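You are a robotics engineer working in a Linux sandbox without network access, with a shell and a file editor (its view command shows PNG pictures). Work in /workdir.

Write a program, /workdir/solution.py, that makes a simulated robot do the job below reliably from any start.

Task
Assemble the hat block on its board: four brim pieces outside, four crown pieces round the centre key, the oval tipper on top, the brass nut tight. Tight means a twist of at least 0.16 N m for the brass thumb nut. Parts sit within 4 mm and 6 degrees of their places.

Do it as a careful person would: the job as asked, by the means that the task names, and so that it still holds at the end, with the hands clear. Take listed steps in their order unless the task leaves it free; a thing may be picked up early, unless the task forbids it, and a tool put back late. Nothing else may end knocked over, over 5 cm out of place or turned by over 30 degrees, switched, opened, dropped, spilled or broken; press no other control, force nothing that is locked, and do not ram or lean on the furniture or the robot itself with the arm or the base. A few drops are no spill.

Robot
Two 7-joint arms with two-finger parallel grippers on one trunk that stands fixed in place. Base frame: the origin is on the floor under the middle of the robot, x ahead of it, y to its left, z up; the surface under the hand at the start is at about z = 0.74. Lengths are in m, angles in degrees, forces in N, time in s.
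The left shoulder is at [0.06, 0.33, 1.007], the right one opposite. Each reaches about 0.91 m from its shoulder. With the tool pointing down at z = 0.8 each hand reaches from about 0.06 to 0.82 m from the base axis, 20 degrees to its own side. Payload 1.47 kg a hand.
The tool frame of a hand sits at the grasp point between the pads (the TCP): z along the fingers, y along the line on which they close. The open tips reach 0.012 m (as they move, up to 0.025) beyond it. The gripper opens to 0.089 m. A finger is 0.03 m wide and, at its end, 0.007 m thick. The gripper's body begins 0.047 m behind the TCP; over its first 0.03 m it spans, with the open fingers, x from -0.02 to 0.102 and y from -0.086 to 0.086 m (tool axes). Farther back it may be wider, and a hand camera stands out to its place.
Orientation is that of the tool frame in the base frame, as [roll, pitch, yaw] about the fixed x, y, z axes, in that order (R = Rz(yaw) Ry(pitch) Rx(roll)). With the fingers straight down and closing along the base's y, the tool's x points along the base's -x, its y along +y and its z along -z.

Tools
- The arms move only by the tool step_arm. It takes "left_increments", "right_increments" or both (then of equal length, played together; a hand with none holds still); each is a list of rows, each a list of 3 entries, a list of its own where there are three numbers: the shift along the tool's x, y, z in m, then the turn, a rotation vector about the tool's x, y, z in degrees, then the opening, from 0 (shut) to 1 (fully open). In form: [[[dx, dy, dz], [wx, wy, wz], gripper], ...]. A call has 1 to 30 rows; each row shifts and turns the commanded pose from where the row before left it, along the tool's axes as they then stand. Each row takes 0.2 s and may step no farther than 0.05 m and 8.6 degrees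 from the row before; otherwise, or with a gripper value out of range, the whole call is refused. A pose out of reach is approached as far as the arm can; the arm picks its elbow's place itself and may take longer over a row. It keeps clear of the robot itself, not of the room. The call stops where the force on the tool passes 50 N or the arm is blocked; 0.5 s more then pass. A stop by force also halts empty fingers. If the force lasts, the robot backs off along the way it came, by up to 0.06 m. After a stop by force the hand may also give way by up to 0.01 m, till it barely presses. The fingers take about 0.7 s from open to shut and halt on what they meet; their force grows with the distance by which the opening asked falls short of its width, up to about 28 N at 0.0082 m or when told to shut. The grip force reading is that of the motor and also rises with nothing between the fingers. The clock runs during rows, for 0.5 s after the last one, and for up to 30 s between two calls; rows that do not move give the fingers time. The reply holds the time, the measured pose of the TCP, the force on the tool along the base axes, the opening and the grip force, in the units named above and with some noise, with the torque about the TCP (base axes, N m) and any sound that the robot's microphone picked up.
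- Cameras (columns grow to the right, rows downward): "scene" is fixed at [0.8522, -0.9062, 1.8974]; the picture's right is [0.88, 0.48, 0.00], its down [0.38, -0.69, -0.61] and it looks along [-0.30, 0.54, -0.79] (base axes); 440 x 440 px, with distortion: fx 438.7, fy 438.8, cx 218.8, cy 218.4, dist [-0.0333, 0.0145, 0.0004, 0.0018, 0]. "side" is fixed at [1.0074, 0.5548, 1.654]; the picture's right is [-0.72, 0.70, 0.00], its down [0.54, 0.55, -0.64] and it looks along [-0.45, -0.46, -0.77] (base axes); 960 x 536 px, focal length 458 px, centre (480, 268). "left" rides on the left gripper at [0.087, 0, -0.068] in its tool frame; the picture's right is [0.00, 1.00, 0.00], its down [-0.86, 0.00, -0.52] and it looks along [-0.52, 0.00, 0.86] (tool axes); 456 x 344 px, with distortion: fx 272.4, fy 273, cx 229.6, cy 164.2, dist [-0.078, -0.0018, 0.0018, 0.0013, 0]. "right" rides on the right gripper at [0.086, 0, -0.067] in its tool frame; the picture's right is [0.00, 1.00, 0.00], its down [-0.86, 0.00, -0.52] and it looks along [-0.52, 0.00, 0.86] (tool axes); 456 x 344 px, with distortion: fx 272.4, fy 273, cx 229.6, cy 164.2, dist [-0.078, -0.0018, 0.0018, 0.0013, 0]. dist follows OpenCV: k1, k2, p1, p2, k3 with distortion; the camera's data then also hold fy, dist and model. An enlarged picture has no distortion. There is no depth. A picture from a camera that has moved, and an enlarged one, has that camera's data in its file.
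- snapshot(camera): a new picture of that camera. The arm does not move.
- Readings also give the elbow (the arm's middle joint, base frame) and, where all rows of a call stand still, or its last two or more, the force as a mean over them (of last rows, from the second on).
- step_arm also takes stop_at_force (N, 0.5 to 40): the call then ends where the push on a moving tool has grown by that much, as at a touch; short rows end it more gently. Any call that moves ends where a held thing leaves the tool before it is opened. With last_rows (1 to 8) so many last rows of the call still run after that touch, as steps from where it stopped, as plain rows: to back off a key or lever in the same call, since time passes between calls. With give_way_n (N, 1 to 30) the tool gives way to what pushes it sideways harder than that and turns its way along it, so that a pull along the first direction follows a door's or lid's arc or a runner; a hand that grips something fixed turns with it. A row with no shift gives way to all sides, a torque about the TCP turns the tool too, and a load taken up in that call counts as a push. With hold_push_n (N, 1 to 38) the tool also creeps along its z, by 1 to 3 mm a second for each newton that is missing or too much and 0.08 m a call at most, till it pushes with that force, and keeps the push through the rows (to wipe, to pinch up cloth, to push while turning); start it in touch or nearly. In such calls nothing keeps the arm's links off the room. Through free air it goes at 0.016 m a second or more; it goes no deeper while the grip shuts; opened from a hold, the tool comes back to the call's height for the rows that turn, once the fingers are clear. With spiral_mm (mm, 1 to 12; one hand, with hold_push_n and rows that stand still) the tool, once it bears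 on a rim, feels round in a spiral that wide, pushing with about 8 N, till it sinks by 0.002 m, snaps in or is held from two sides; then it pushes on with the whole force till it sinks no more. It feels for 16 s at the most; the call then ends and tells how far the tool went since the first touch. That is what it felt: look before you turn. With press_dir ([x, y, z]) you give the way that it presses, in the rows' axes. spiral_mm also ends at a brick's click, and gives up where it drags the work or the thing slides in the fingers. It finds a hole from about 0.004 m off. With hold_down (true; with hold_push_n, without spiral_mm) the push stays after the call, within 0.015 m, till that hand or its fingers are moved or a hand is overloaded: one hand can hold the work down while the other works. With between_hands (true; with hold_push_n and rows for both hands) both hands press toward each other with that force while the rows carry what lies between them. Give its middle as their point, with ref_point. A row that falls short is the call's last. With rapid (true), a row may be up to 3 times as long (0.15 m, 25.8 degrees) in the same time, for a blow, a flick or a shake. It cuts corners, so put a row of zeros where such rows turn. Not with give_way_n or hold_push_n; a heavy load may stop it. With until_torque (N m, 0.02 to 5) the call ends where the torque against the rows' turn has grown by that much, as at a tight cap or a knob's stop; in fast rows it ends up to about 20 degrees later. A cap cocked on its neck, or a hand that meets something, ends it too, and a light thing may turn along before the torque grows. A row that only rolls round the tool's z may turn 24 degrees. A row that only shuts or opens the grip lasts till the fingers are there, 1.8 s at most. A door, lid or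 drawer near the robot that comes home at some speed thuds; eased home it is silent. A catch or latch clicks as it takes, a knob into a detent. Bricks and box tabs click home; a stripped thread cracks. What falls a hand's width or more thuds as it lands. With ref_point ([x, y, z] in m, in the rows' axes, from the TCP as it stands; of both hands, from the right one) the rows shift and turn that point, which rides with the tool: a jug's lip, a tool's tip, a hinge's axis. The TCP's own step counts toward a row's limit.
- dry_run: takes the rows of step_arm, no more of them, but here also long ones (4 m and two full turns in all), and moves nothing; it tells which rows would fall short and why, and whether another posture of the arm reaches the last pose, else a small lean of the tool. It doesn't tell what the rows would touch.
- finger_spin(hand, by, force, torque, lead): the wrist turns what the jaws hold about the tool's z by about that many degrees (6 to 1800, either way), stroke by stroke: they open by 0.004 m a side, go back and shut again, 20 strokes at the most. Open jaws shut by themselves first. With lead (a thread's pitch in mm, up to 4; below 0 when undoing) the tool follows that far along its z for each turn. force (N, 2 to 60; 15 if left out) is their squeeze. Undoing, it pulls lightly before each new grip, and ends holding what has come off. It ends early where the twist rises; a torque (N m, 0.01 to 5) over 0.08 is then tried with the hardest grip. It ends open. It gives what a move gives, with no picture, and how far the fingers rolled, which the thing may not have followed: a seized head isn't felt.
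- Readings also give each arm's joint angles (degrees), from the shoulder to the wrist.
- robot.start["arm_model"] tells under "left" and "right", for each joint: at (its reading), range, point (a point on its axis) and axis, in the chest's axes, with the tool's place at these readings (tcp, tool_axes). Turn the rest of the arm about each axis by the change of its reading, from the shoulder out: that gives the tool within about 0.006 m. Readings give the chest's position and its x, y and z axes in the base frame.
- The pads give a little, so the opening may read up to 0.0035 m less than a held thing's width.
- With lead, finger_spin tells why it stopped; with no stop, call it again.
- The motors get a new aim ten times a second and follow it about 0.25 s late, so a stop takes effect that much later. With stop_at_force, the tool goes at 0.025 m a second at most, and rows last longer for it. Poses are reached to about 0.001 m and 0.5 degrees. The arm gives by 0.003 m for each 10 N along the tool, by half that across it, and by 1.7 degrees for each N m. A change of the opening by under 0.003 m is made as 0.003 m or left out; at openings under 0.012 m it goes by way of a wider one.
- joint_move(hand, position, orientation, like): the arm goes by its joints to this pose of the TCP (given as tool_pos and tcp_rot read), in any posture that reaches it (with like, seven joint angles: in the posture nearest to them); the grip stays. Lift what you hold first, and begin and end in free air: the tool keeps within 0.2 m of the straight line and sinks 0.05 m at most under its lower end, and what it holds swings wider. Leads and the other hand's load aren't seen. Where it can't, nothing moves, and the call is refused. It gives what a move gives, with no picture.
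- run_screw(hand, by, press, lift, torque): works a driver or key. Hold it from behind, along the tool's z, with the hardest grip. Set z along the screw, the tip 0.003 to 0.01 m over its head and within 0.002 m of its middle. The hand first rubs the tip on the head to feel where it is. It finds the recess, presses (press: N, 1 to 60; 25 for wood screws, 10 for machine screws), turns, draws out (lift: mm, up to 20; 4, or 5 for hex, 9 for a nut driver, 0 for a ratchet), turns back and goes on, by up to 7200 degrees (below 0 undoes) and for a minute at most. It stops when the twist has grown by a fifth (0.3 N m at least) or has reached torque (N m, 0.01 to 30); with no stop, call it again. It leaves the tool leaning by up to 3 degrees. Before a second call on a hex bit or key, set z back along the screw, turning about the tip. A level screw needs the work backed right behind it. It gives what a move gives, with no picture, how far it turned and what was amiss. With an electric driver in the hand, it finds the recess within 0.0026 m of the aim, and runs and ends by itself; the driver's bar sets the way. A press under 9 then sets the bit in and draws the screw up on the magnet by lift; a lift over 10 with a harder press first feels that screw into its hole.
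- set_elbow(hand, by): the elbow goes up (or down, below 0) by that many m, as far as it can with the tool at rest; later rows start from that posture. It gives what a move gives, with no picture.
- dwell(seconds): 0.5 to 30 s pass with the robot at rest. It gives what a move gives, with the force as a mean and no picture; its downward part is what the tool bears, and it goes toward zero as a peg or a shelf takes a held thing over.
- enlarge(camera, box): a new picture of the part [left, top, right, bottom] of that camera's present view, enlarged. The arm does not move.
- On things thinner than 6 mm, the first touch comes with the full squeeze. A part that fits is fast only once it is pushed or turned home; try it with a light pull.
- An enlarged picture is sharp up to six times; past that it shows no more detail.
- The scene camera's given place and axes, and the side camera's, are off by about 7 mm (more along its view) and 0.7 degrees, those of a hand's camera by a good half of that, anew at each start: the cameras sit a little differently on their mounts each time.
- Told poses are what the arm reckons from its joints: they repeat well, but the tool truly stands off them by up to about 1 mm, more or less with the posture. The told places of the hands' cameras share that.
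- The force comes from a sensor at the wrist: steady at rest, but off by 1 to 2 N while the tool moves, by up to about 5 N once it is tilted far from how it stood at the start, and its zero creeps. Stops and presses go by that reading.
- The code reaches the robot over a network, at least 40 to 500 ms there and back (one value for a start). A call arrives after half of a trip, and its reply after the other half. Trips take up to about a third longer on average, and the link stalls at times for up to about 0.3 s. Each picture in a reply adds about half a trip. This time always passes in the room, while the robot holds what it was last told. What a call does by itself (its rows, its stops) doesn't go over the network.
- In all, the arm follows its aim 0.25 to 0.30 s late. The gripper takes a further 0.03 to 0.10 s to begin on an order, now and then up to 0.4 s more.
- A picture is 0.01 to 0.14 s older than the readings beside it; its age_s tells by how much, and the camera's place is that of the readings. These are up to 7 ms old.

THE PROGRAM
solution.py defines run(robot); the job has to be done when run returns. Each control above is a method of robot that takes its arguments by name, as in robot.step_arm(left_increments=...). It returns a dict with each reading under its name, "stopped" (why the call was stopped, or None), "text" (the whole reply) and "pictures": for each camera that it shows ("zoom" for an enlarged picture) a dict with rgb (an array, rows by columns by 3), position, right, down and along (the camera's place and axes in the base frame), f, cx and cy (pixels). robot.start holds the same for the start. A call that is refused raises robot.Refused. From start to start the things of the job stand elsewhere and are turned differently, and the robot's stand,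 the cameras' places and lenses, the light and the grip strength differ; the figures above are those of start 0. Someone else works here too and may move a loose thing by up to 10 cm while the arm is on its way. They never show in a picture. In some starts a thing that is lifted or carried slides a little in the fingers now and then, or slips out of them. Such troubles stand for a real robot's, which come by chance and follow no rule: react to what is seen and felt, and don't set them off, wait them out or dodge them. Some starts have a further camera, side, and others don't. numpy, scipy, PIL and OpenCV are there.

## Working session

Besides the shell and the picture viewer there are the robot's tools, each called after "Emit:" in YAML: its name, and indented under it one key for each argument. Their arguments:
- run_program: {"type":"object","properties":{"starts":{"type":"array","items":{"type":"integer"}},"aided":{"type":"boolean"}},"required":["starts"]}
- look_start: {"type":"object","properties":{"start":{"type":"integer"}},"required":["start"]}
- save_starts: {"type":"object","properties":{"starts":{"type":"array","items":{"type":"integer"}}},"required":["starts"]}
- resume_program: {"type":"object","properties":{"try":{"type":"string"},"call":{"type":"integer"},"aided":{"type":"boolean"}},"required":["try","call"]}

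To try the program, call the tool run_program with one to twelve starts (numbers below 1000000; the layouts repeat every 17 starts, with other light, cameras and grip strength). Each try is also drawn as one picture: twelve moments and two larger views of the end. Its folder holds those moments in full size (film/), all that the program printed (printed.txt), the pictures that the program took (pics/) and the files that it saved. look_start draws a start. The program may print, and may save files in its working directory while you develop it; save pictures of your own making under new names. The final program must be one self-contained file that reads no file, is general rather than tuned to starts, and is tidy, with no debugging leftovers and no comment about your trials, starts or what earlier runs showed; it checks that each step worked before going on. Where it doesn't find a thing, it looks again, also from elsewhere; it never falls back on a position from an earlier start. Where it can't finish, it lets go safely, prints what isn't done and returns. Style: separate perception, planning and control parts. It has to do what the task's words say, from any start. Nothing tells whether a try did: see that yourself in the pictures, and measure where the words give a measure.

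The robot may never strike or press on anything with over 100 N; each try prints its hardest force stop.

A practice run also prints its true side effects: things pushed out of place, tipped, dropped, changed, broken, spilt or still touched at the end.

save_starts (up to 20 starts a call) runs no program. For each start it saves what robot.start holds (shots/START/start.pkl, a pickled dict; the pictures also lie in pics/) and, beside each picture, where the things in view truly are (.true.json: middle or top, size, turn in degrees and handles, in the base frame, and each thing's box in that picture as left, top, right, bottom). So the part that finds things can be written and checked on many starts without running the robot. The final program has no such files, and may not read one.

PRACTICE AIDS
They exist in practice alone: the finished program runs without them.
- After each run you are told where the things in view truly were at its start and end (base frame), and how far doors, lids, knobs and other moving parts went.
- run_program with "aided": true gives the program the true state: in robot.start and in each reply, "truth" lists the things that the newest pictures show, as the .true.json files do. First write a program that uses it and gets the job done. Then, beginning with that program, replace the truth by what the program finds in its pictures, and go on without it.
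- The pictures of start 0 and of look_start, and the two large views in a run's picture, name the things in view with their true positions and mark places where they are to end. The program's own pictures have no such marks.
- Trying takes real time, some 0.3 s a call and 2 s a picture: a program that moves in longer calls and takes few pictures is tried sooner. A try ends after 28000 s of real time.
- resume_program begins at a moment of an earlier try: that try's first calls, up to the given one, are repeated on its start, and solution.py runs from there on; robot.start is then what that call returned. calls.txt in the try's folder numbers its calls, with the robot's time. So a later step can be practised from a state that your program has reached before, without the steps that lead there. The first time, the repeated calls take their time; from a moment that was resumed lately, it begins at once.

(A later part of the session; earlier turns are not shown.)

View /workdir/m1.png

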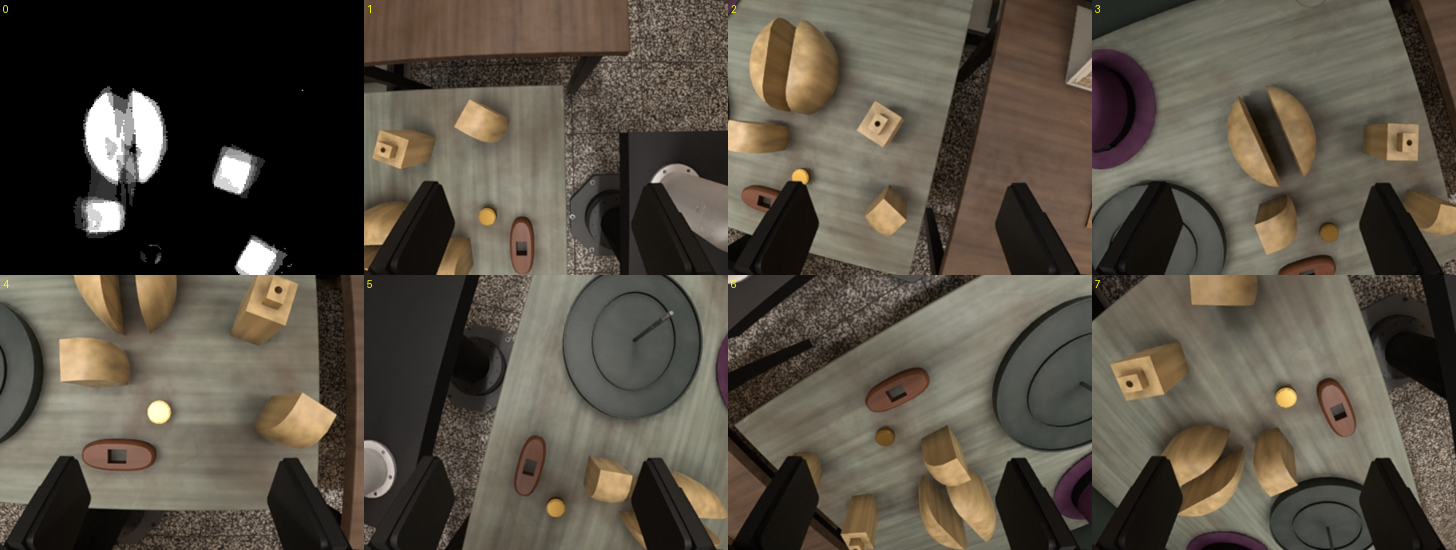

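```bash
cd /workdir; wc -l src/*.py; cat src/0_head.py src/1_geometry.py
```

```text
   27 src/0_head.py
  346 src/1_geometry.py
  585 src/2_perception.py
  348 src/3_planning.py
  199 src/4_control.py
  195 src/5_job.py
 1700 total
"""Assembles the hat block: brim pieces, crown pieces, centre key, tipper and thumb nut.

The file has five parts: geometry (models of the things and of the gripper), perception
(finding and measuring them in pictures), planning (grips, paths and viewpoints), control
(moving the arms) and the job itself. Lengths are in metres and poses are 4x4 matrices.
"""
import copy
import itertools
from functools import cached_property, lru_cache, partial

import cv2
import numpy as np
from scipy.ndimage import gaussian_filter1d
from scipy.optimize import minimize
from scipy.spatial import ConvexHull
from scipy.spatial.transform import Rotation

MM = 0.001
DEG = np.pi / 180
UP = np.array([0.0, 0.0, 1.0])
HANDS = ("left", "right")
TABLE_Z = 0.74


class Trouble(Exception):
    """A step did not work; the scene has to be looked at again before going on."""


# ======================================================================================
# Geometry
# ======================================================================================

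def unit(v):
    return v / np.maximum(np.linalg.norm(v, axis=-1, keepdims=True), 1e-12)


def wrap(angle):
    return (angle + np.pi) % (2 * np.pi) - np.pi


def make_pose(position=(0, 0, 0), turn=(0, 0, 0)):
    """The pose with this position and rotation vector."""
    pose = np.eye(4)
    pose[:3, :3] = cv2.Rodrigues(np.array(turn, float))[0]
    pose[:3, 3] = position
    return pose


def flat_pose(x, y, z, yaw):
    return make_pose((x, y, z), (0, 0, yaw))


def inverse(pose):
    result = np.eye(4)
    result[:3, :3] = pose[:3, :3].T
    result[:3, 3] = -pose[:3, :3].T @ pose[:3, 3]
    return result


def apply(pose, points):
    return np.asarray(points) @ pose[:3, :3].T + pose[:3, 3]


def shifted(pose, shift):
    return make_pose(shift) @ pose


def turned(pose, turn, pivot):
    """The pose turned by a rotation vector (base axes) about a point."""
    return make_pose(pivot, turn) @ make_pose(-np.asarray(pivot)) @ pose


def turn_between(start, end):
    """The rotation vector, in base axes, that turns one pose's axes into the other's."""
    return Rotation.from_matrix(end[:3, :3] @ start[:3, :3].T).as_rotvec()


def trued(pose):
    """The pose with its axes made square again, so that rounding errors do not build up."""
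    return make_pose(pose[:3, 3], turn_between(np.eye(4), pose))


def pose_gap(first, second):
    """The distance and the angle between two poses."""
    return (np.linalg.norm(first[:3, 3] - second[:3, 3]),
            np.linalg.norm(turn_between(first, second)))


def yaw_of(pose):
    return np.arctan2(pose[1, 0], pose[0, 0])


def lean_of(pose):
    return np.arccos(np.clip(pose[2, 2], -1, 1))


def tool_pose(position, yaw, pitch=0.0, roll=0.0):
    """A downward tool with its camera side towards yaw; pitch swings the fingers that way."""
    return (make_pose(position, (0, 0, yaw)) @ make_pose(turn=(np.pi, 0, 0))
            @ make_pose(turn=(0, pitch, 0)) @ make_pose(turn=(roll, 0, 0)))


def split_turn(pose):
    """A downward tool's yaw, and the rotation vector (tool axes) that tilts it from upright."""
    axis = np.cross(-UP, pose[:3, 2])
    tilt = make_pose(turn=unit(axis) * np.arctan2(np.linalg.norm(axis), -pose[2, 2]))
    upright = inverse(tilt) @ pose
    return yaw_of(upright), upright[:3, :3].T @ turn_between(np.eye(4), tilt)


def oval(a, b, count=72, span=None, power=2.0):
    """Points on a (super)ellipse, all round or over a span of its parameter."""
    t = np.linspace(*span, count) if span else np.arange(count) * 2 * np.pi / count
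    c, s = np.cos(t), np.sin(t)
    return np.c_[a * np.sign(c) * abs(c) ** (2 / power), b * np.sign(s) * abs(s) ** (2 / power)]


def rectangle(a, b):
    return np.array([[a, b], [-a, b], [-a, -b], [a, -b]], float)


def level(outline, z):
    """An outline given in millimetres, as points in metres at that height."""
    return np.c_[outline, np.full(len(outline), z)] * MM


def loft(rings, below=-UP, above=UP):
    """The edges of a surface through closed rings: both ends and both neighbouring normals."""
    here = np.array(rings)
    ahead = np.roll(here, -1, axis=1)
    sides = unit(np.cross(ahead[1:] - here[:-1], here[1:] - ahead[:-1]))
    size = (1,) + here.shape[1:]
    faces = np.concatenate([np.broadcast_to(below, size), sides, np.broadcast_to(above, size)])
    round_edges = np.stack([here, ahead, faces[:-1], faces[1:]], axis=2)
    up_edges = np.stack([here[:-1], here[1:], sides, np.roll(sides, 1, axis=1)], axis=2)
    return np.r_[round_edges.reshape(-1, 4, 3), up_edges.reshape(-1, 4, 3)]


def split_edges(edges, longest):
    counts = np.ceil(np.linalg.norm(edges[:, 1] - edges[:, 0], axis=1) / longest).astype(int)
    result = np.repeat(edges, counts, axis=0)
    step = (result[:, 1] - result[:, 0]) / np.repeat(counts, counts)[:, None]
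    result[:, 0] += step * np.concatenate([np.arange(count) for count in counts])[:, None]
    result[:, 1] = result[:, 0] + step
    return result


class Solid:
    """A union of convex hulls, for clearances and lines of sight."""

    def __init__(self, clouds, spacing=4 * MM):
        hulls = [ConvexHull(np.reshape(cloud, (-1, 3))) for cloud in clouds]
        self.planes = [np.unique(hull.equations.round(6), axis=0) for hull in hulls]
        self.corners = [hull.points[hull.vertices] for hull in hulls]
        self.vertices = np.concatenate(self.corners)
        self.low, self.high = self.vertices.min(axis=0), self.vertices.max(axis=0)
        self.middle = (self.low + self.high) / 2
        self.radius = np.linalg.norm(self.vertices - self.middle, axis=1).max()
        self.skin = self._skin(hulls, spacing)

    @staticmethod
    def _skin(hulls, spacing):
        points = [hull.points[hull.vertices] for hull in hulls]
        for triangle in (t for hull in hulls for t in hull.points[hull.simplices]):
            count = int(np.ptp(triangle, axis=0).max() / spacing * 1.5) + 1
            i, j = np.triu_indices(count + 1)
            points.append(np.c_[i, j - i, count - j] @ triangle / count)
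        points = np.concatenate(points)
        return points[np.unique(np.round(points / spacing), axis=0, return_index=True)[1]]

    def distance(self, points):
        """How far the points are outside at least; negative inside."""
        return np.min([(points @ p[:, :3].T + p[:, 3]).max(axis=1) for p in self.planes], axis=0)

    def hides(self, points, eye, grow):
        """Which points the solid, grown by a margin, hides from the eye."""
        hidden = np.zeros(len(points), bool)
        rays = points - eye
        miss = np.linalg.norm(np.cross(unit(rays), self.middle - eye), axis=1)
        near = np.flatnonzero(miss < self.radius + max(grow, 0))
        for planes in self.planes if len(near) else ():
            speed = rays[near] @ planes[:, :3].T
            speed[speed == 0] = 1e-12
            crossing = (grow - planes[:, :3] @ eye - planes[:, 3]) / speed
            enters = np.where(speed < 0, crossing, 0).max(axis=1)
            leaves = np.where(speed > 0, crossing, 1).min(axis=1)
            hidden[near] |= np.maximum(enters, 0) < np.minimum(leaves, 1)
        return hidden


class Shape(Solid):
    """A kind of thing. Its frame is at the middle of its underside, turned as on the board."""

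    def __init__(self, name, colour, edges, clouds, seat=(0, 0, 0), period=360):
        super().__init__(clouds)
        self.name, self.colour = name, colour
        self.seat, self.period = np.array(seat) * MM, period * DEG
        self.edges = split_edges(edges, 6 * MM)
        start, end, first, second = self.edges.transpose(1, 0, 2)
        self.creased = (first * second).sum(axis=1) < np.cos(35 * DEG)
        self.convex = (np.cross(first, second) * (end - start)).sum(axis=1) < 1e-9
        self.height = self.high[2]


FLOOR, LIP_TOP, SPINDLE_TOP = 20.3, 27.3, 154.0
CROWN_PROFILE = ((0, 1.0), (25, 0.998), (50, 0.99), (70, 0.961), (84, 0.901), (94, 0.802), (100, 0.66))
BRIM_INNER, BRIM_WIDTH = np.array([102.6, 86.6]), 49.9


def board_shape():
    def lip(a, b, width):
        profile = ((width, FLOOR), (width, LIP_TOP - 1), (width - 1, LIP_TOP), (1, LIP_TOP),
                   (0, LIP_TOP - 1), (0, FLOOR))
        rings = [level(oval(a + out, b + out, 96), z) for out, z in profile]
        return loft(rings, below=UP)[:96 * len(rings)]

    def rod(*profile):
        return [level(oval(radius, radius, 24), z) for radius, z in profile]

    spindle = rod((4, FLOOR + 8), (4, SPINDLE_TOP - 1), (3, SPINDLE_TOP))
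    edges = np.r_[lip(153.55, 137.55, 4.25)[96:], lip(98, 82, 3.55), loft(spindle)[24:]]
    plate = [level(oval(159, 143, 32), z) for z in (0, LIP_TOP)]
    return Shape("board", "dark", edges, [plate, spindle], period=180)


def brim_shape(name, span, seat):
    def rings(count):
        def band(inset, z):
            outer = oval(*(BRIM_INNER + BRIM_WIDTH - inset), count, span)
            inner = oval(*(BRIM_INNER + inset), count, span)
            return level(np.r_[outer, inner[::-1]] - seat, z)
        return np.array([band(0, 0), band(0, 20), band(3, 23)])

    count = int((span[1] - span[0]) / (14 * DEG)) + 2
    coarse = rings(count)
    clouds = [coarse[:, [i, i + 1, -1 - i, -2 - i]] for i in range(count - 1)]
    return Shape(name, "red", loft(rings(25)), clouds, (*seat, FLOOR))


def crown_shape(name, outline, seat):
    def rings(count):
        return [level(outline(97 * s, 81 * s, count) - seat, z) for z, s in CROWN_PROFILE]
    return Shape(name, "wood", loft(rings(25)), [rings(11)], (*seat, FLOOR))


def long_crown_outline(a, b, count):
    end = np.arcsin(27.5 / b)
    return oval(a, b, count, (end, np.pi - end))


def short_crown_outline(a, b, count):
    end = np.arcsin(27 / b)
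    return np.r_[oval(a, b, count // 2, (-end, end)), [[30.5, 27], [30.5, -27]]]


def key_shape():
    body = [level(rectangle(30, 27), z) for z in (0, 100)]
    tenon = [level(rectangle(14.8, 10.8), z) for z in (100, 117)]
    bore = loft([level(oval(4.6, 4.6, 24), z) for z in (117, 110)], below=UP)[:24]
    edges = np.r_[loft(body), loft(tenon, below=UP), bore]
    return Shape("centre key", "wood", edges, [body, tenon], (0, 0, FLOOR), 180)


def tipper_shape():
    def rings(count):
        profile = ((0, 0), (0, 12.5), (1.8, 17.5), (5.8, 20.9))
        return [level(oval(62 - inset, 26 - inset, count, power=2.66), z) for inset, z in profile]
    slot = loft([level(rectangle(15.6, 11.6), z) for z in (20.9, 0)], below=UP)[:4]
    return Shape("tipper", "red", np.r_[loft(rings(72)), slot], [rings(20)], (0, 0, FLOOR + 100), 180)


def nut_shape():
    def rings(count):
        profile = ((19.2, 5.3), (19.2, 17.8), (16.5, 20.6))
        return [level(oval(radius, radius, count), z) for radius, z in profile]
    collar = level(oval(15, 15, 16), 0)
    return Shape("thumb nut", "brass", loft(rings(48)), [[collar, *rings(16)]], (0, 0, FLOOR + 121), 10)


def hat_shape():
    brim = [level(oval(132, 132, 20), z) for z in (0, 16)]
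    crown = [level(oval(97, 97, 20), z) for z in (0, 106)]
    return Shape("hat", "purple", loft(brim), [brim, crown], period=10)


BOARD = board_shape()
LONG_BRIM = brim_shape("long brim piece", (34.02 * DEG, 145.98 * DEG), (0, 100))
SHORT_BRIM = brim_shape("short brim piece", (-33.48 * DEG, 33.48 * DEG), (120, 0))
SHORT_CROWN = crown_shape("short crown piece", short_crown_outline, (62, 0))
LONG_CROWN = crown_shape("long crown piece", long_crown_outline, (0, 51))
KEY = key_shape()
TIPPER = tipper_shape()
NUT = nut_shape()
HAT = hat_shape()
PARTS = (LONG_BRIM, LONG_BRIM, SHORT_BRIM, SHORT_BRIM, SHORT_CROWN, SHORT_CROWN,
         LONG_CROWN, LONG_CROWN, KEY, TIPPER, NUT)

FULL_GAP = 0.089
PAD_HALF_WIDTH = 0.015
CAMERA_IN_TOOL = np.array([0.087, 0.0, -0.068])
CAMERA_LEAN = 31.1 * DEG
CAMERA_SIGHT = np.array([-np.sin(CAMERA_LEAN), 0, np.cos(CAMERA_LEAN)])


def tip_reach(gap):
    """How far the fingertips stand beyond the TCP; they swing forward as they shut."""
    return np.sqrt(0.055 ** 2 - (gap / 2 - 0.009) ** 2) - 0.03004


def gripper_solid(gap):
    return _gripper_solid(round(gap / (2 * MM)) * 2)


@lru_cache(maxsize=None)
def _gripper_solid(gap):
    def slab(*points):
        return np.array([(s * x, y, z) for x, y, z in points for s in (1, -1)]) * MM

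    pad, tip = gap / 2, tip_reach(gap * MM) / MM
    bend = (73 + 0.38 * (gap - 55), -53 - 0.2 * (gap - 55))
    pivot = [(7, pad + 31, tip - 56), (7, pad + 22, tip - 66)]
    finger = slab((15.3, pad, tip), (15.3, pad + 7.5, tip), (9.5, pad + 13.5, tip - 9),
                  (15.3, pad, tip - 39), (15.3, pad + 7.5, tip - 39), *pivot)
    inner_link = slab((14.5, pad + 5, tip - 40), (14.5, pad + 16.5, tip - 42), (14.5, 18, -60), (14.5, 32, -60))
    outer_link = slab(*pivot, (7, *bend), (7, 50, -80))
    palm = np.r_[level(oval(19, 47, 16, power=4), -47), level(oval(22, 52.5, 16, power=4), -56),
                 level(oval(37, 50, 16, power=3), -150)]
    wrist = [level(oval(48, 56, 12), z) for z in (-150, -260)]
    box = [level(rectangle(13, 16) - (42, 0), z) for z in (-79, -122)]
    camera = np.r_[level(rectangle(6, 14) + (96, 0), -62), level(rectangle(19, 14) + (91, 0), -75),
                   level(rectangle(19, 14) + (91, 0), -102)]
    stalk = slab((8, 84, -86), (8, 90, -98), (8, 30, -116), (8, 30, -132))[:, [1, 0, 2]]
    jaws = [part * (1, side, 1) for part in (finger, inner_link, outer_link) for side in (1, -1)]
    solid = Solid(jaws + [palm, wrist, box, camera, stalk], spacing=3 * MM)
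    solid.skin = solid.skin[solid.skin[:, 2] > -0.125]
    solid.in_view = solid.corners[:len(jaws) + 1]
    return solid


class Thing:
    """A thing in the scene, at its last measured pose."""

    def __init__(self, shape, pose):
        self.shape, self.pose = shape, pose

    @property
    def middle(self):
        return apply(self.pose, self.shape.middle)

    @property
    def corners(self):
        return apply(self.pose, self.shape.vertices)

    @property
    def skin(self):
        return apply(self.pose, self.shape.skin)

    def offset_from(self, pose):
        """How far the thing's middle is from where that pose would have it, and how far it is turned."""
        turns = np.arange(0, 2 * np.pi - 0.01, self.shape.period)
        angle = min(pose_gap(self.pose, pose @ flat_pose(0, 0, 0, turn))[1] for turn in turns)
        return np.linalg.norm(self.middle - apply(pose, self.shape.middle)), angle

    def distance(self, points, limit=0.03):
        """The least distance of any of the points from the thing, up to a limit."""
        local = apply(inverse(self.pose), points)
        near = ((local > self.shape.low - limit) & (local < self.shape.high + limit)).all(axis=1)
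        return min(limit, self.shape.distance(local[near]).min()) if near.any() else limit

    def hides(self, points, eye, grow):
        to_local = inverse(self.pose)
        return self.shape.hides(apply(to_local, points), apply(to_local, eye), grow)
```

```bash
cd /workdir; cat src/2_perception.py
```

```text
# ======================================================================================
# Perception
# ======================================================================================

class Camera:
    """What has been learnt about a camera: how it sits on its mount, and the table's tint in it."""

    def __init__(self):
        self.offset = np.eye(4)
        self.tint = None


class View:
    """A picture and the place that it was taken from."""

    def __init__(self, camera, picture, gripper=None):
        axes = np.array([picture["right"], picture["down"], picture["along"]]).T
        self.camera, self.rgb, self.gripper = camera, picture["rgb"], gripper
        self.told = make_pose(picture["position"], Rotation.from_matrix(axes).as_rotvec())
        self.offset = np.eye(4)
        self.focal = np.array([picture["f"], picture.get("fy", picture["f"])])
        self.centre = np.array([picture["cx"], picture["cy"]])
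        self.lens = np.array(picture.get("dist", np.zeros(5)))
        self.size = np.array(self.rgb.shape[1::-1])
        self.tone = cv2.GaussianBlur(np.sqrt(self.rgb.astype(np.float32) + 12), (0, 0), 0.8)

    @property
    def pose(self):
        return self.told @ self.camera.offset @ self.offset

    def project(self, points):
        local = apply(inverse(self.pose), points)
        flat = np.clip(local[:, :2] / np.maximum(local[:, 2:], 1e-4), -1.4, 1.4)
        x, y = flat.T
        k1, k2, p1, p2 = self.lens[:4]
        square = x * x + y * y
        skew = np.c_[2 * p1 * x * y + p2 * (square + 2 * x * x), p1 * (square + 2 * y * y) + 2 * p2 * x * y]
        return (flat * (1 + k1 * square + k2 * square ** 2)[:, None] + skew) * self.focal + self.centre

    def cover(self, clouds):
        """The mask of the pixels that convex clouds of points cover."""
        mask = np.zeros(self.rgb.shape[:2], np.uint8)
        for cloud in clouds:
            cv2.fillConvexPoly(mask, cv2.convexHull(self.project(cloud).round().astype(np.int32)), 1)
        return mask

    def box_round(self, points):
        """The part of the picture that holds the points, or None if that is most of it or none of it."""
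        pixels = self.project(points)
        low, high = np.maximum(pixels.min(axis=0) - 15, 0), np.minimum(pixels.max(axis=0) + 15, self.size)
        share = max(((high - low) / self.size).max(), 0.25)
        if (high - low).min() < 20 or share > 0.75:
            return None
        low = np.clip((low + high - share * self.size) / 2, 0, (1 - share) * self.size)
        return [int(side) for side in (*low, *(low + share * self.size))]

    def read(self, image, pixels):
        column, row = np.clip(pixels.round().astype(int), 0, self.size - 1).T
        return image[row, column]

    @cached_property
    def clear(self):
        """The mask of the pixels away from the picture's border and from the fingers."""
        mask = np.ones(self.rgb.shape[:2], np.uint8)
        if self.gripper:
            fingers = self.cover(apply(self.gripper.pose, cloud) for cloud in self.gripper.shape.in_view)
            margin = int(self.focal[0] * 0.025)
            mask -= cv2.dilate(fingers, cv2.getStructuringElement(cv2.MORPH_ELLIPSE, (2 * margin + 1,) * 2))
        mask[:4], mask[-4:], mask[:, :4], mask[:, -4:] = 0, 0, 0, 0
        return mask > 0

    @cached_property
    def tints(self):
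        """Redness, yellowness and brightness of each pixel, on logarithmic scales."""
        red, green, blue = np.log(cv2.GaussianBlur(self.rgb.astype(np.float32), (0, 0), 1.1) + 4).transpose(2, 0, 1)
        return np.dstack([red - green, green - blue, green])

    @cached_property
    def colours(self):
        """A mask for each kind of surface, judged against the table's own tint."""
        red, yellow, light = (self.tints - self.camera.tint).transpose(2, 0, 1)
        lit = light > -2.0
        golden = lit & (yellow > 0.11) & (yellow > 0.85 * red)
        masks = {"red": lit & (red > 0.17) & (yellow > -0.1) & (yellow <= 0.85 * red),
                 "wood": golden & (red > 0.05), "brass": golden,
                 "purple": (red > 0.2) & (yellow < -0.22)}
        plain = ~np.any(list(masks.values()), axis=0)
        masks["dark"] = plain & (cv2.GaussianBlur(red + yellow + 0.15 * light, (0, 0), 2) < -0.095)
        masks["table"] = plain & ~masks["dark"]
        return masks


def table_tint(views):
    """The usual tint of the bright, nearly grey pixels where these views show the table."""
    spots = np.mgrid[0.25:0.85:0.005, -0.55:0.55:0.005, TABLE_Z:TABLE_Z + 1].reshape(3, -1).T
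    tints = []
    for view in views:
        pixels = view.project(spots)
        tints.append(view.read(view.tints, pixels[view.read(view.clear, pixels)]))
    tints = np.concatenate(tints)
    grey = tints[np.linalg.norm(tints[:, :2] - np.median(tints[:, :2], axis=0), axis=1) < 0.12]
    return np.median(grey[grey[:, 2] >= np.percentile(grey[:, 2], 35)], axis=0)


class Contour:
    """Points on the edges that a thing should show in a view, and the picture's edges near them."""

    STEP = 0.5

    def __init__(self, view, thing, others, reach, spacing=5):
        self.view, self.thing = view, thing
        points, tangents = self._sample(spacing)
        pixels = view.project(points)
        shown = np.flatnonzero(view.read(view.clear, pixels))
        shown = shown[~self._hidden(points[shown], others)]
        self.points, self.pixels = points[shown], pixels[shown]
        slopes = np.stack([view.project(self.points + 1e-5 * axis) - self.pixels for axis in np.eye(3)], 2) / 1e-5
        self.along = unit(np.einsum("nij,nj->ni", slopes, tangents[shown]))
        self.across = self.along[:, ::-1] * (1, -1)
        self.gradient = np.einsum("ni,nij->nj", self.across, slopes)
        self.scale = np.linalg.norm(self.gradient, axis=1)
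        self.reach = np.maximum(2.0, reach * self.scale)
        span = int(min(self.reach.max(initial=2), 90)) + 1
        self.offsets = np.arange(-span, span + self.STEP, self.STEP)
        self.strength = self._profiles() if len(shown) else np.zeros((0, len(self.offsets)))

    def _sample(self, spacing):
        shape, pose = self.thing.shape, self.thing.pose
        start, end, first, second = shape.edges.transpose(1, 0, 2)
        sight = unit(apply(inverse(pose), self.view.pose[:3, 3]) - start)
        facing = np.c_[(first * sight).sum(axis=1), (second * sight).sum(axis=1)]
        front = facing > 0
        outline = shape.convex & (front[:, 0] != front[:, 1])
        chosen = outline | (shape.creased & (facing > 0.08).all(axis=1))
        start, end = apply(pose, start[chosen]), apply(pose, end[chosen])
        lengths = np.minimum(np.linalg.norm(self.view.project(end) - self.view.project(start), axis=1), 100)
        run = np.r_[0, np.cumsum(lengths)]
        marks = np.arange(spacing / 2, run[-1], spacing)
        index = np.searchsorted(run, marks) - 1
        tangents = (end - start)[index]
        return start[index] + tangents * ((marks - run[index]) / lengths[index])[:, None], tangents

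    def _hidden(self, points, others):
        eye = self.view.pose[:3, 3]
        hidden = np.zeros(len(points), bool) if self.thing.shape is BOARD else self.thing.hides(points, eye, -MM)
        for other in others:
            if other is not self.thing:
                hidden |= other.hides(points, eye, 0.2 * MM)
        return hidden

    def _profiles(self):
        """The contrast across the edge at each offset from where the model has it."""
        steps = np.r_[self.offsets[0] - self.STEP, self.offsets, self.offsets[-1] + self.STEP]
        lines = self.pixels[:, None] + steps[:, None] * self.across[:, None]
        tones = sum(cv2.remap(self.view.tone, (lines + side * self.along[:, None]).astype(np.float32), None,
                              cv2.INTER_LINEAR, borderMode=cv2.BORDER_REPLICATE) for side in (-2, 0, 2)) / 3
        return np.linalg.norm(tones[:, 2:] - tones[:, :-2], axis=2)

    def matches(self):
        """For each point the offset of the likeliest edge in pixels, and how clear that edge is."""
        before, here, after = self.strength[:, :-2], self.strength[:, 1:-1], self.strength[:, 2:]
        nearness = np.exp(-2 * (self.offsets[1:-1] / self.reach[:, None]) ** 2)
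        peaks = (here >= before) & (here > after) & (here > 0.12) & (nearness > 0.1)
        best = (peaks * np.minimum(here, 1) ** 0.7 * nearness).argmax(axis=1)
        pick = np.arange(len(best)), best
        bend = np.minimum(before[pick] - 2 * here[pick] + after[pick], -1e-9)
        offsets = self.offsets[1:-1][best] + peaks[pick] * self.STEP * (before[pick] - after[pick]) / (2 * bend)
        return offsets, peaks[pick] * np.minimum(here[pick] / 0.4, 1)

    def support(self):
        """For each point, how well a clear edge lies right on it."""
        offsets, clarity = self.matches()
        return clarity * np.exp(-0.5 * (offsets / np.maximum(0.7, 0.5 * MM * self.scale)) ** 2)

    def rates(self, frame):
        """How fast the points cross their edges as the thing shifts and turns in a frame's axes."""
        moments = np.cross(self.points - frame[:3, 3], self.gradient)
        return np.c_[self.gradient @ frame[:3, :3], moments @ frame[:3, :3]]


class Freedom:
    """Lets a fit move things together; spread is what is expected of each shift (mm) and turn (degrees)."""

    def __init__(self, members, frame, spread):
        self.members, self.frame = members, frame
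        self.spread = np.maximum(spread, 1e-4) * np.repeat([MM, DEG], 3)
        self.moved = np.zeros(6)

    def rates(self, contour):
        return contour.rates(self.frame) if contour.thing in self.members else None

    def move(self, step):
        change = self.frame @ make_pose(step[:3], step[3:]) @ inverse(self.frame)
        for thing in self.members:
            thing.pose = trued(change @ thing.pose)
        self.frame = shifted(self.frame, self.frame[:3, :3] @ step[:3])


class CameraFreedom(Freedom):
    """Lets a fit move a camera on its mount, or the camera of a single view."""

    def __init__(self, owner, spread):
        super().__init__([owner], None, spread)

    def rates(self, contour):
        view = contour.view
        return -contour.rates(view.pose) if self.members[0] in (view, view.camera) else None

    def move(self, step):
        self.members[0].offset = self.members[0].offset @ make_pose(step[:3], step[3:])


def sliding(things, shift=20, turn=15):
    """The freedom of things that stand on a level surface and move as one."""
    return Freedom(things, make_pose(things[0].middle), (shift, shift, 0, 0, 0, turn))


def contours_of(views, things, others, reach, spacing=5):
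    contours = [Contour(view, thing, others, reach, spacing) for view in views for thing in things
                if in_sight(view, thing)]
    return [contour for contour in contours if len(contour.points)]


def in_sight(view, thing):
    pixels = view.project(thing.corners)
    return (pixels.max(axis=0) > 0).all() and (pixels.min(axis=0) < view.size).all()


def sweep(views, things, others, freedom, axes, spans, counts):
    """Tries a grid of moves along some of a freedom's axes and makes the one that meets most edges."""
    ticks = [np.linspace(-span, span, count) for span, count in zip(spans, counts)]
    moves = np.stack(np.meshgrid(*ticks), -1).reshape(-1, len(axes))
    levers = np.where(np.array(axes) < 3, 1, max(thing.shape.radius for thing in things))
    reach = np.linalg.norm(spans * levers)
    blur = (np.array(spans) * levers / (np.array(counts) - 1)).max()
    scores = np.zeros(len(moves))
    for contour in contours_of(views, things, others, reach, spacing=9):
        width = max(blur * np.median(contour.scale) / contour.STEP, 0.5)
        strength = gaussian_filter1d(np.tanh(contour.strength / 0.7), width, axis=1)
        shifts = freedom.rates(contour)[:, axes] @ moves.T
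        index = np.clip((shifts - contour.offsets[0]) / contour.STEP + 0.5, 0, len(contour.offsets) - 1)
        scores += np.take_along_axis(strength, index.astype(int), axis=1).sum(axis=0)
    step = np.zeros(6)
    step[list(axes)] = moves[np.argmax((scores + 1) * (1 - 0.02 * ((moves / spans) ** 2).sum(axis=1)))]
    freedom.move(step)
    freedom.moved += step


def fit(views, things, others, freedoms, reaches):
    """Moves things and cameras until the things' edges lie on those in the pictures.

    Edges are looked for within each of the reaches (mm) in turn. Returns the covariance of the moves.
    """
    stiffness = np.concatenate([freedom.spread for freedom in freedoms]) ** -2.0
    system = np.diag(stiffness)
    for reach in reaches:
        contours = contours_of(views, things, others, reach * MM)
        if not contours:
            break
        rates = np.concatenate([
            np.hstack([np.zeros((len(contour.points), 6)) if block is None else block
                       for block in (freedom.rates(contour) for freedom in freedoms)])
            for contour in contours])
        offsets, clarity = np.hstack([contour.matches() for contour in contours])
        width = np.concatenate([contour.reach for contour in contours])
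        moved = np.concatenate([freedom.moved for freedom in freedoms])
        step = np.zeros(len(moved))
        for tolerance in (0.6, 0.5, 0.4, 0.35, 0.3, 0.3):
            misses = (offsets - rates @ step) / (tolerance * width)
            weights = clarity / (1 + misses ** 2) ** 2 / (0.5 * width) ** 2
            system = rates.T @ (rates * weights[:, None]) + np.diag(stiffness)
            step = np.linalg.solve(system, rates.T @ (weights * offsets) - stiffness * moved)
        for freedom, part in zip(freedoms, step.reshape(-1, 6)):
            freedom.move(part)
            freedom.moved += part
    return np.linalg.inv(system)


def agreement(views, thing, others):
    """The share of a thing's edges that the views confirm, and how many points that rests on."""
    supports = [contour.support() for contour in contours_of(views, [thing], others, 1 * MM)]
    supports = np.concatenate(supports + [[]])
    return supports.sum() / max(len(supports), 1), len(supports)


def colour_share(views, thing, others):
    """The share of the thing's place in the views that has its colour."""
    hits = total = 0
    for view in views:
        points = thing.skin[::len(thing.shape.skin) // 300 + 1]
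        points += 2 * MM * unit(thing.middle - points)
        shown = view.read(view.clear, view.project(points))
        for other in others:
            if other is not thing and other.shape is not BOARD and shown.any():
                shown &= ~other.hides(points, view.pose[:3, 3], 0)
        hits += view.read(view.colours[thing.shape.colour], view.project(points[shown])).sum()
        total += shown.sum()
    return hits / max(total, 1)


class TableMap:
    """The table as seen from above, put together from several views."""

    CELL = 3 * MM

    def __init__(self, views, low=(0.08, -0.8), high=(1.1, 0.8)):
        self.views = views
        self.cells = np.mgrid[low[0]:high[0]:self.CELL, low[1]:high[1]:self.CELL].transpose(1, 2, 0)
        self.pixels = {}

    def _seen_at(self, height):
        if height not in self.pixels:
            spots = np.c_[self.cells.reshape(-1, 2), np.full(self.cells.size // 2, TABLE_Z + height)]
            self.pixels[height] = [view.project(spots).astype(np.float32) for view in self.views]
        return self.pixels[height]

    def layer(self, colours, heights, known=()):
        """The share of views that show these colours at all the heights over each cell, and where any looks."""
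        hits = looks = np.zeros(self.cells.size // 2)
        for number, view in enumerate(self.views):
            mask = np.any([view.colours[colour] for colour in colours], axis=0)
            taken = view.cover(apply(thing.pose, cloud) for thing in known for cloud in thing.shape.corners)
            clear = view.clear & (cv2.dilate(taken, np.ones((5, 5), np.uint8)) == 0)
            pixels = [self._seen_at(height)[number] for height in heights]
            seen = np.all([view.read(clear, at) for at in pixels], axis=0)
            hits = hits + (seen & np.all([view.read(mask, at) for at in pixels], axis=0))
            looks = looks + seen
        size = self.cells.shape[:2]
        return (hits / np.maximum(looks, 1)).reshape(size).astype(np.float32), (looks > 0).reshape(size)

    def candidates(self, shape, stance, known=(), most=8):
        """Likely poses, best first, of a shape that rests on the table in this stance."""
        top = apply(stance, shape.vertices)[:, 2].max()
        heights = {BOARD: (0.018,), HAT: (0.012,)}.get(shape, (0.003, round(0.45 * top, 2), round(0.8 * top, 2)))
        colours = ("dark", "red", "wood") if shape is BOARD else (shape.colour,)
        layer, seen = self.layer(colours, heights, known)
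        around = 1 - self.layer(("table",), heights, known)[0] * seen if shape is BOARD else layer
        half = int(np.linalg.norm(apply(stance, shape.vertices)[:, :2], axis=1).max() / self.CELL) + 6
        spots = np.mgrid[-half:half + 1, -half:half + 1].reshape(2, -1).T * self.CELL
        inside = np.all([shape.distance(apply(inverse(stance), np.c_[spots, np.full(len(spots), height)])) < 0
                         for height in heights], axis=0).reshape(2 * half + 1, -1).astype(np.float32)
        rim = cv2.dilate(inside, cv2.getStructuringElement(cv2.MORPH_ELLIPSE, (9, 9))) - inside
        period = shape.period if lean_of(stance) < 0.1 else 2 * np.pi
        found = []
        for yaw in np.arange(0, period - 0.01, 10 * DEG):
            spin = cv2.getRotationMatrix2D((half, half), yaw / DEG, 1)
            body, border = (cv2.warpAffine(mask / mask.sum(), spin, mask.shape) for mask in (inside, rim))
            score = cv2.filter2D(layer, -1, body) - 0.7 * cv2.filter2D(around, -1, border)
            peaks = np.argwhere((score > 0.25) & (score >= cv2.dilate(score, np.ones((15, 15), np.uint8))))
            found += [(score[i, j], *self.cells[i, j], yaw) for i, j in peaks]
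        kept = []
        for score, x, y, yaw in sorted(found, reverse=True):
            alike = (np.hypot(x - a, y - b) < 0.035 and abs(wrap((yaw - c) * 2 * np.pi / period)) * period
                     < 2 * np.pi * 50 * DEG for _, a, b, c in kept)
            if len(kept) < most and not any(alike):
                kept.append((score, x, y, yaw))
        return [(score, flat_pose(x, y, TABLE_Z, yaw) @ stance) for score, x, y, yaw in kept]


def wobbles(views, shift=0.2, turn=0.03):
    """Each view's own small error of place, which comes from the arm's posture."""
    return [CameraFreedom(view, (shift,) * 3 + (turn,) * 3) for view in views]


def overlaps(thing, others):
    points = thing.skin[::5]
    return any(other is not thing and other.distance(points) < -6 * MM for other in others)


def guess_things(views, shapes):
    """Rough poses of upright things from their colours alone."""
    table, found = TableMap(views), []
    for shape in dict.fromkeys(shapes):
        wanted = shapes.count(shape)
        for score, pose in table.candidates(shape, np.eye(4)):
            thing = Thing(shape, pose)
            if wanted and score > 0.5 and not overlaps(thing, found):
                found.append(thing)
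                wanted -= 1
    return found


def sureness(views, thing, others):
    """How well the views bear out a thing's pose, 0 to 1; None where they hardly show its place."""
    share, points = agreement(views, thing, others)
    if points < 12:
        return None
    return share * min(1, colour_share(views, thing, others) / (0.5 if thing.shape is BOARD else 0.75))


def settle(views, group, others, span=8 * MM, turn=10 * DEG):
    """Fits things that stand on a level surface, as one body, to the views from a pose nearby."""
    freedom = sliding(group, turn=15 if group[0].shape.period > 1 else 0)
    count = 2 * int(span / (1.6 * MM)) + 1
    sweep(views, group, others, freedom, (0, 1, 5), (span, span, turn), (count, count, 11))
    fit(views, group, others, [freedom], (2.5, 1.5, 1))


SEARCH_ORDER = ((BOARD, HAT, LONG_BRIM, LONG_CROWN), (SHORT_BRIM, SHORT_CROWN, KEY), (TIPPER, NUT))


def find_things(views, shapes, known=(), stances=lambda shape: [np.eye(4)]):
    """Looks on the table for things of these shapes, large ones first, other than the known ones."""
    table, wanted, found = TableMap(views), list(shapes), []
    for group in SEARCH_ORDER:
        others, trials = [*known, *found], []
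        for shape, stance in ((shape, stance) for shape in group if shape in wanted for stance in stances(shape)):
            for score, pose in table.candidates(shape, stance, others, most=14 if shape is SHORT_CROWN else 7):
                thing = Thing(shape, pose)
                if score > 0.4 and not overlaps(thing, others):
                    if shape is not HAT:
                        settle(views, [thing], others)
                        score *= sureness(views, thing, others) or 0
                    trials.append((score, thing))
        for score, thing in sorted(trials, key=lambda trial: -trial[0]):
            enough = 0.2 if thing.shape is BOARD else 0.3
            if score > enough and thing.shape in wanted and not overlaps(thing, found):
                found.append(thing)
                wanted.remove(thing.shape)
    return found


def calibrate(views, things, reaches):
    """Finds how the cameras sit on their mounts from several views of the same things."""
    sharp = [thing for thing in things if thing.shape is not HAT]
    mounts = [CameraFreedom(camera, (5, 5, 6, 0.5, 0.5, 0.5)) for camera in {view.camera for view in views}]
    fit(views, sharp, things, mounts + [sliding([thing]) for thing in sharp] + wobbles(views), reaches)


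def support(views, things, others):
    """The share of the things' edges that the views confirm, or None where they show too few."""
    marks = [agreement(views, thing, others) for thing in things]
    points = sum(count for _, count in marks)
    return sum(share * count for share, count in marks) / points if points > 25 else None


def best_fit(views, things, others, trials, enough):
    """Runs fits from the things' present poses, the likeliest first; a later one must be clearly better."""
    starts = [thing.pose for thing in things]
    best, poses = 0.0, starts
    for trial in trials:
        for thing, pose in zip(things, starts):
            thing.pose = pose
        trial()
        share = support(views, things, others) or 0
        if share > best + 0.04:
            best, poses = share, [thing.pose for thing in things]
        if best > enough:
            break
    for thing, pose in zip(things, poses):
        thing.pose = pose


REACHES = (3, 2, 1.2, 0.8)


def measure_held(views, held, tool):
    """Fits a thing between the pads, where it may have slid or swung. Returns how sure that is."""
    def unmoved():
        fit(views, [held], [], [Freedom([held], tool, (0.5, 1, 2, 2, 3, 3))], REACHES)

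    def slid(swing):
        held.pose = turned(held.pose, tool[:3, 1] * swing * DEG, tool[:3, 3])
        freedom = Freedom([held], tool, (8, 1, 8, 3, 10, 4))
        sweep(views, [held], [], freedom, (0, 2, 4), (15 * MM, 15 * MM, 8 * DEG), (21, 21, 17))
        fit(views, [held], [], [freedom], REACHES)

    best_fit(views, [held], [], [unmoved, partial(slid, 0)], enough=0.92)
    if (sureness(views, held, []) or 0) < HELD_SURE:
        swings = [partial(slid, swing) for swing in (14, -14, 28, -28, 42, -42)]
        best_fit(views, [held], [], [unmoved, *swings], enough=HELD_SURE)
    return sureness(views, held, []) or 0


HELD_SURE, LOOSE_SURE = 0.6, 0.45


class Scene:
    """What is known of the things: the board with the parts on it, the loose parts and the hat."""

    def __init__(self):
        self.board, self.mounted, self.loose, self.bystanders = None, [], [], []
        self.haunts = []

    @property
    def assembly(self):
        return [self.board, *self.mounted] if self.board else []

    @property
    def things(self):
        return self.assembly + self.loose + self.bystanders

    def missing(self, held=()):
        shapes = [BOARD, HAT, *PARTS]
        for thing in (*self.things, *held):
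            shapes.remove(thing.shape)
        return shapes

    def without(self, thing):
        rest = copy.copy(self)
        rest.loose = [other for other in self.loose if other is not thing]
        return rest

    def add(self, things):
        for thing in things:
            if thing.shape is BOARD:
                self.board = thing
            else:
                (self.bystanders if thing.shape is HAT else self.loose).append(thing)
            self.haunts.append(thing.corners[:, :2])

    def seats(self, shape):
        """The poses at which a part of this shape belongs on the board."""
        turns = np.arange(0, 2 * np.pi, np.pi / 4 if shape is NUT else np.pi)
        return [self.board.pose @ flat_pose(0, 0, 0, turn) @ make_pose(shape.seat) for turn in turns]

    def free_seats(self, shape):
        taken = [thing for thing in self.mounted if thing.shape is shape]
        return [seat for seat in self.seats(shape) if all(thing.offset_from(seat)[0] > 0.03 for thing in taken)]

    def move_assembly(self, pose):
        change = pose @ inverse(self.board.pose)
        for thing in self.assembly:
            thing.pose = trued(change @ thing.pose)

    def assembly_sureness(self, views, held=()):
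        return support(views, self.assembly, [*self.things, *held])

    def measure_assembly(self, views, held=(), span=5 * MM, turn=0.05, newest=None):
        """Fits the board and the parts on it to the views. Returns whether they are where expected."""
        others, before = [*self.things, *held], [thing.pose for thing in self.assembly]
        self.move_assembly(flat_pose(*self.board.pose[:2, 3], TABLE_Z, yaw_of(self.board.pose)))

        def refine(turn):
            together = Freedom(self.assembly, self.board.pose, (3, 3, 0.5, 0.05, 0.05, turn))
            singly = [sliding([thing], *((3, 2) if thing is newest else (0.2, 0.1))) for thing in self.mounted]
            fit(views, self.assembly, others, [together, *singly], REACHES if newest else REACHES[1:])

        def unturned():
            sweep(views, self.assembly, others, sliding(self.assembly), (0, 1), (span, span), (13, 13))
            refine(turn)

        def moved():
            settle(views, self.assembly, others, span, turn=span / 0.1)
            refine(3)

        best_fit(views, self.assembly, others, [unturned, moved], enough=0.7)
        if (self.assembly_sureness(views, held) or 0) > 0.38:
            return True
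        for thing, pose in zip(self.assembly, before):
            thing.pose = pose
        return False

    def measure_loose(self, views, thing, held=(), spread=2.0):
        """Fits a loose part to the views. Returns how sure its pose is, or None if they don't tell."""
        before, others = thing.pose, [*self.things, *held]
        unmoved = partial(fit, views, [thing], others, [sliding([thing], spread, spread)], REACHES)
        best_fit(views, [thing], others, [unmoved, partial(settle, views, [thing], others)], enough=0.92)
        sure = sureness(views, thing, others)
        if sure is None or sure < LOOSE_SURE:
            thing.pose = before
        return sure

    def refind_assembly(self, views, held=()):
        """Looks for the board, with what is on it, anywhere in the views."""
        before = self.board.pose
        for _, pose in TableMap(views).candidates(BOARD, np.eye(4), held, most=4):
            turn = wrap(2 * (yaw_of(pose) - yaw_of(before))) / 2
            for yaw in (0, turn, turn - 10 * DEG, turn + 10 * DEG):
                self.move_assembly(flat_pose(*pose[:3, 3], yaw_of(before) + yaw))
                if self.measure_assembly(views, held, span=12 * MM, turn=3):
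                    return True
        self.move_assembly(before)
        return False

    def update(self, views, held=()):
        """Brings all that the views show up to date. Returns whether the board's place is known."""
        board_known = self.board is None or self.assembly_sureness(views, held) is None
        board_known = board_known or self.measure_assembly(views, held) or self.refind_assembly(views, held)
        marks = [self.measure_loose(views, thing, held) for thing in self.loose]
        self.loose = [thing for thing, sure in zip(self.loose, marks) if sure is None or sure >= 0.3]
        self.add(find_things(views, self.missing(held), [*self.things, *held]))
        return board_known and self.board is not None
```

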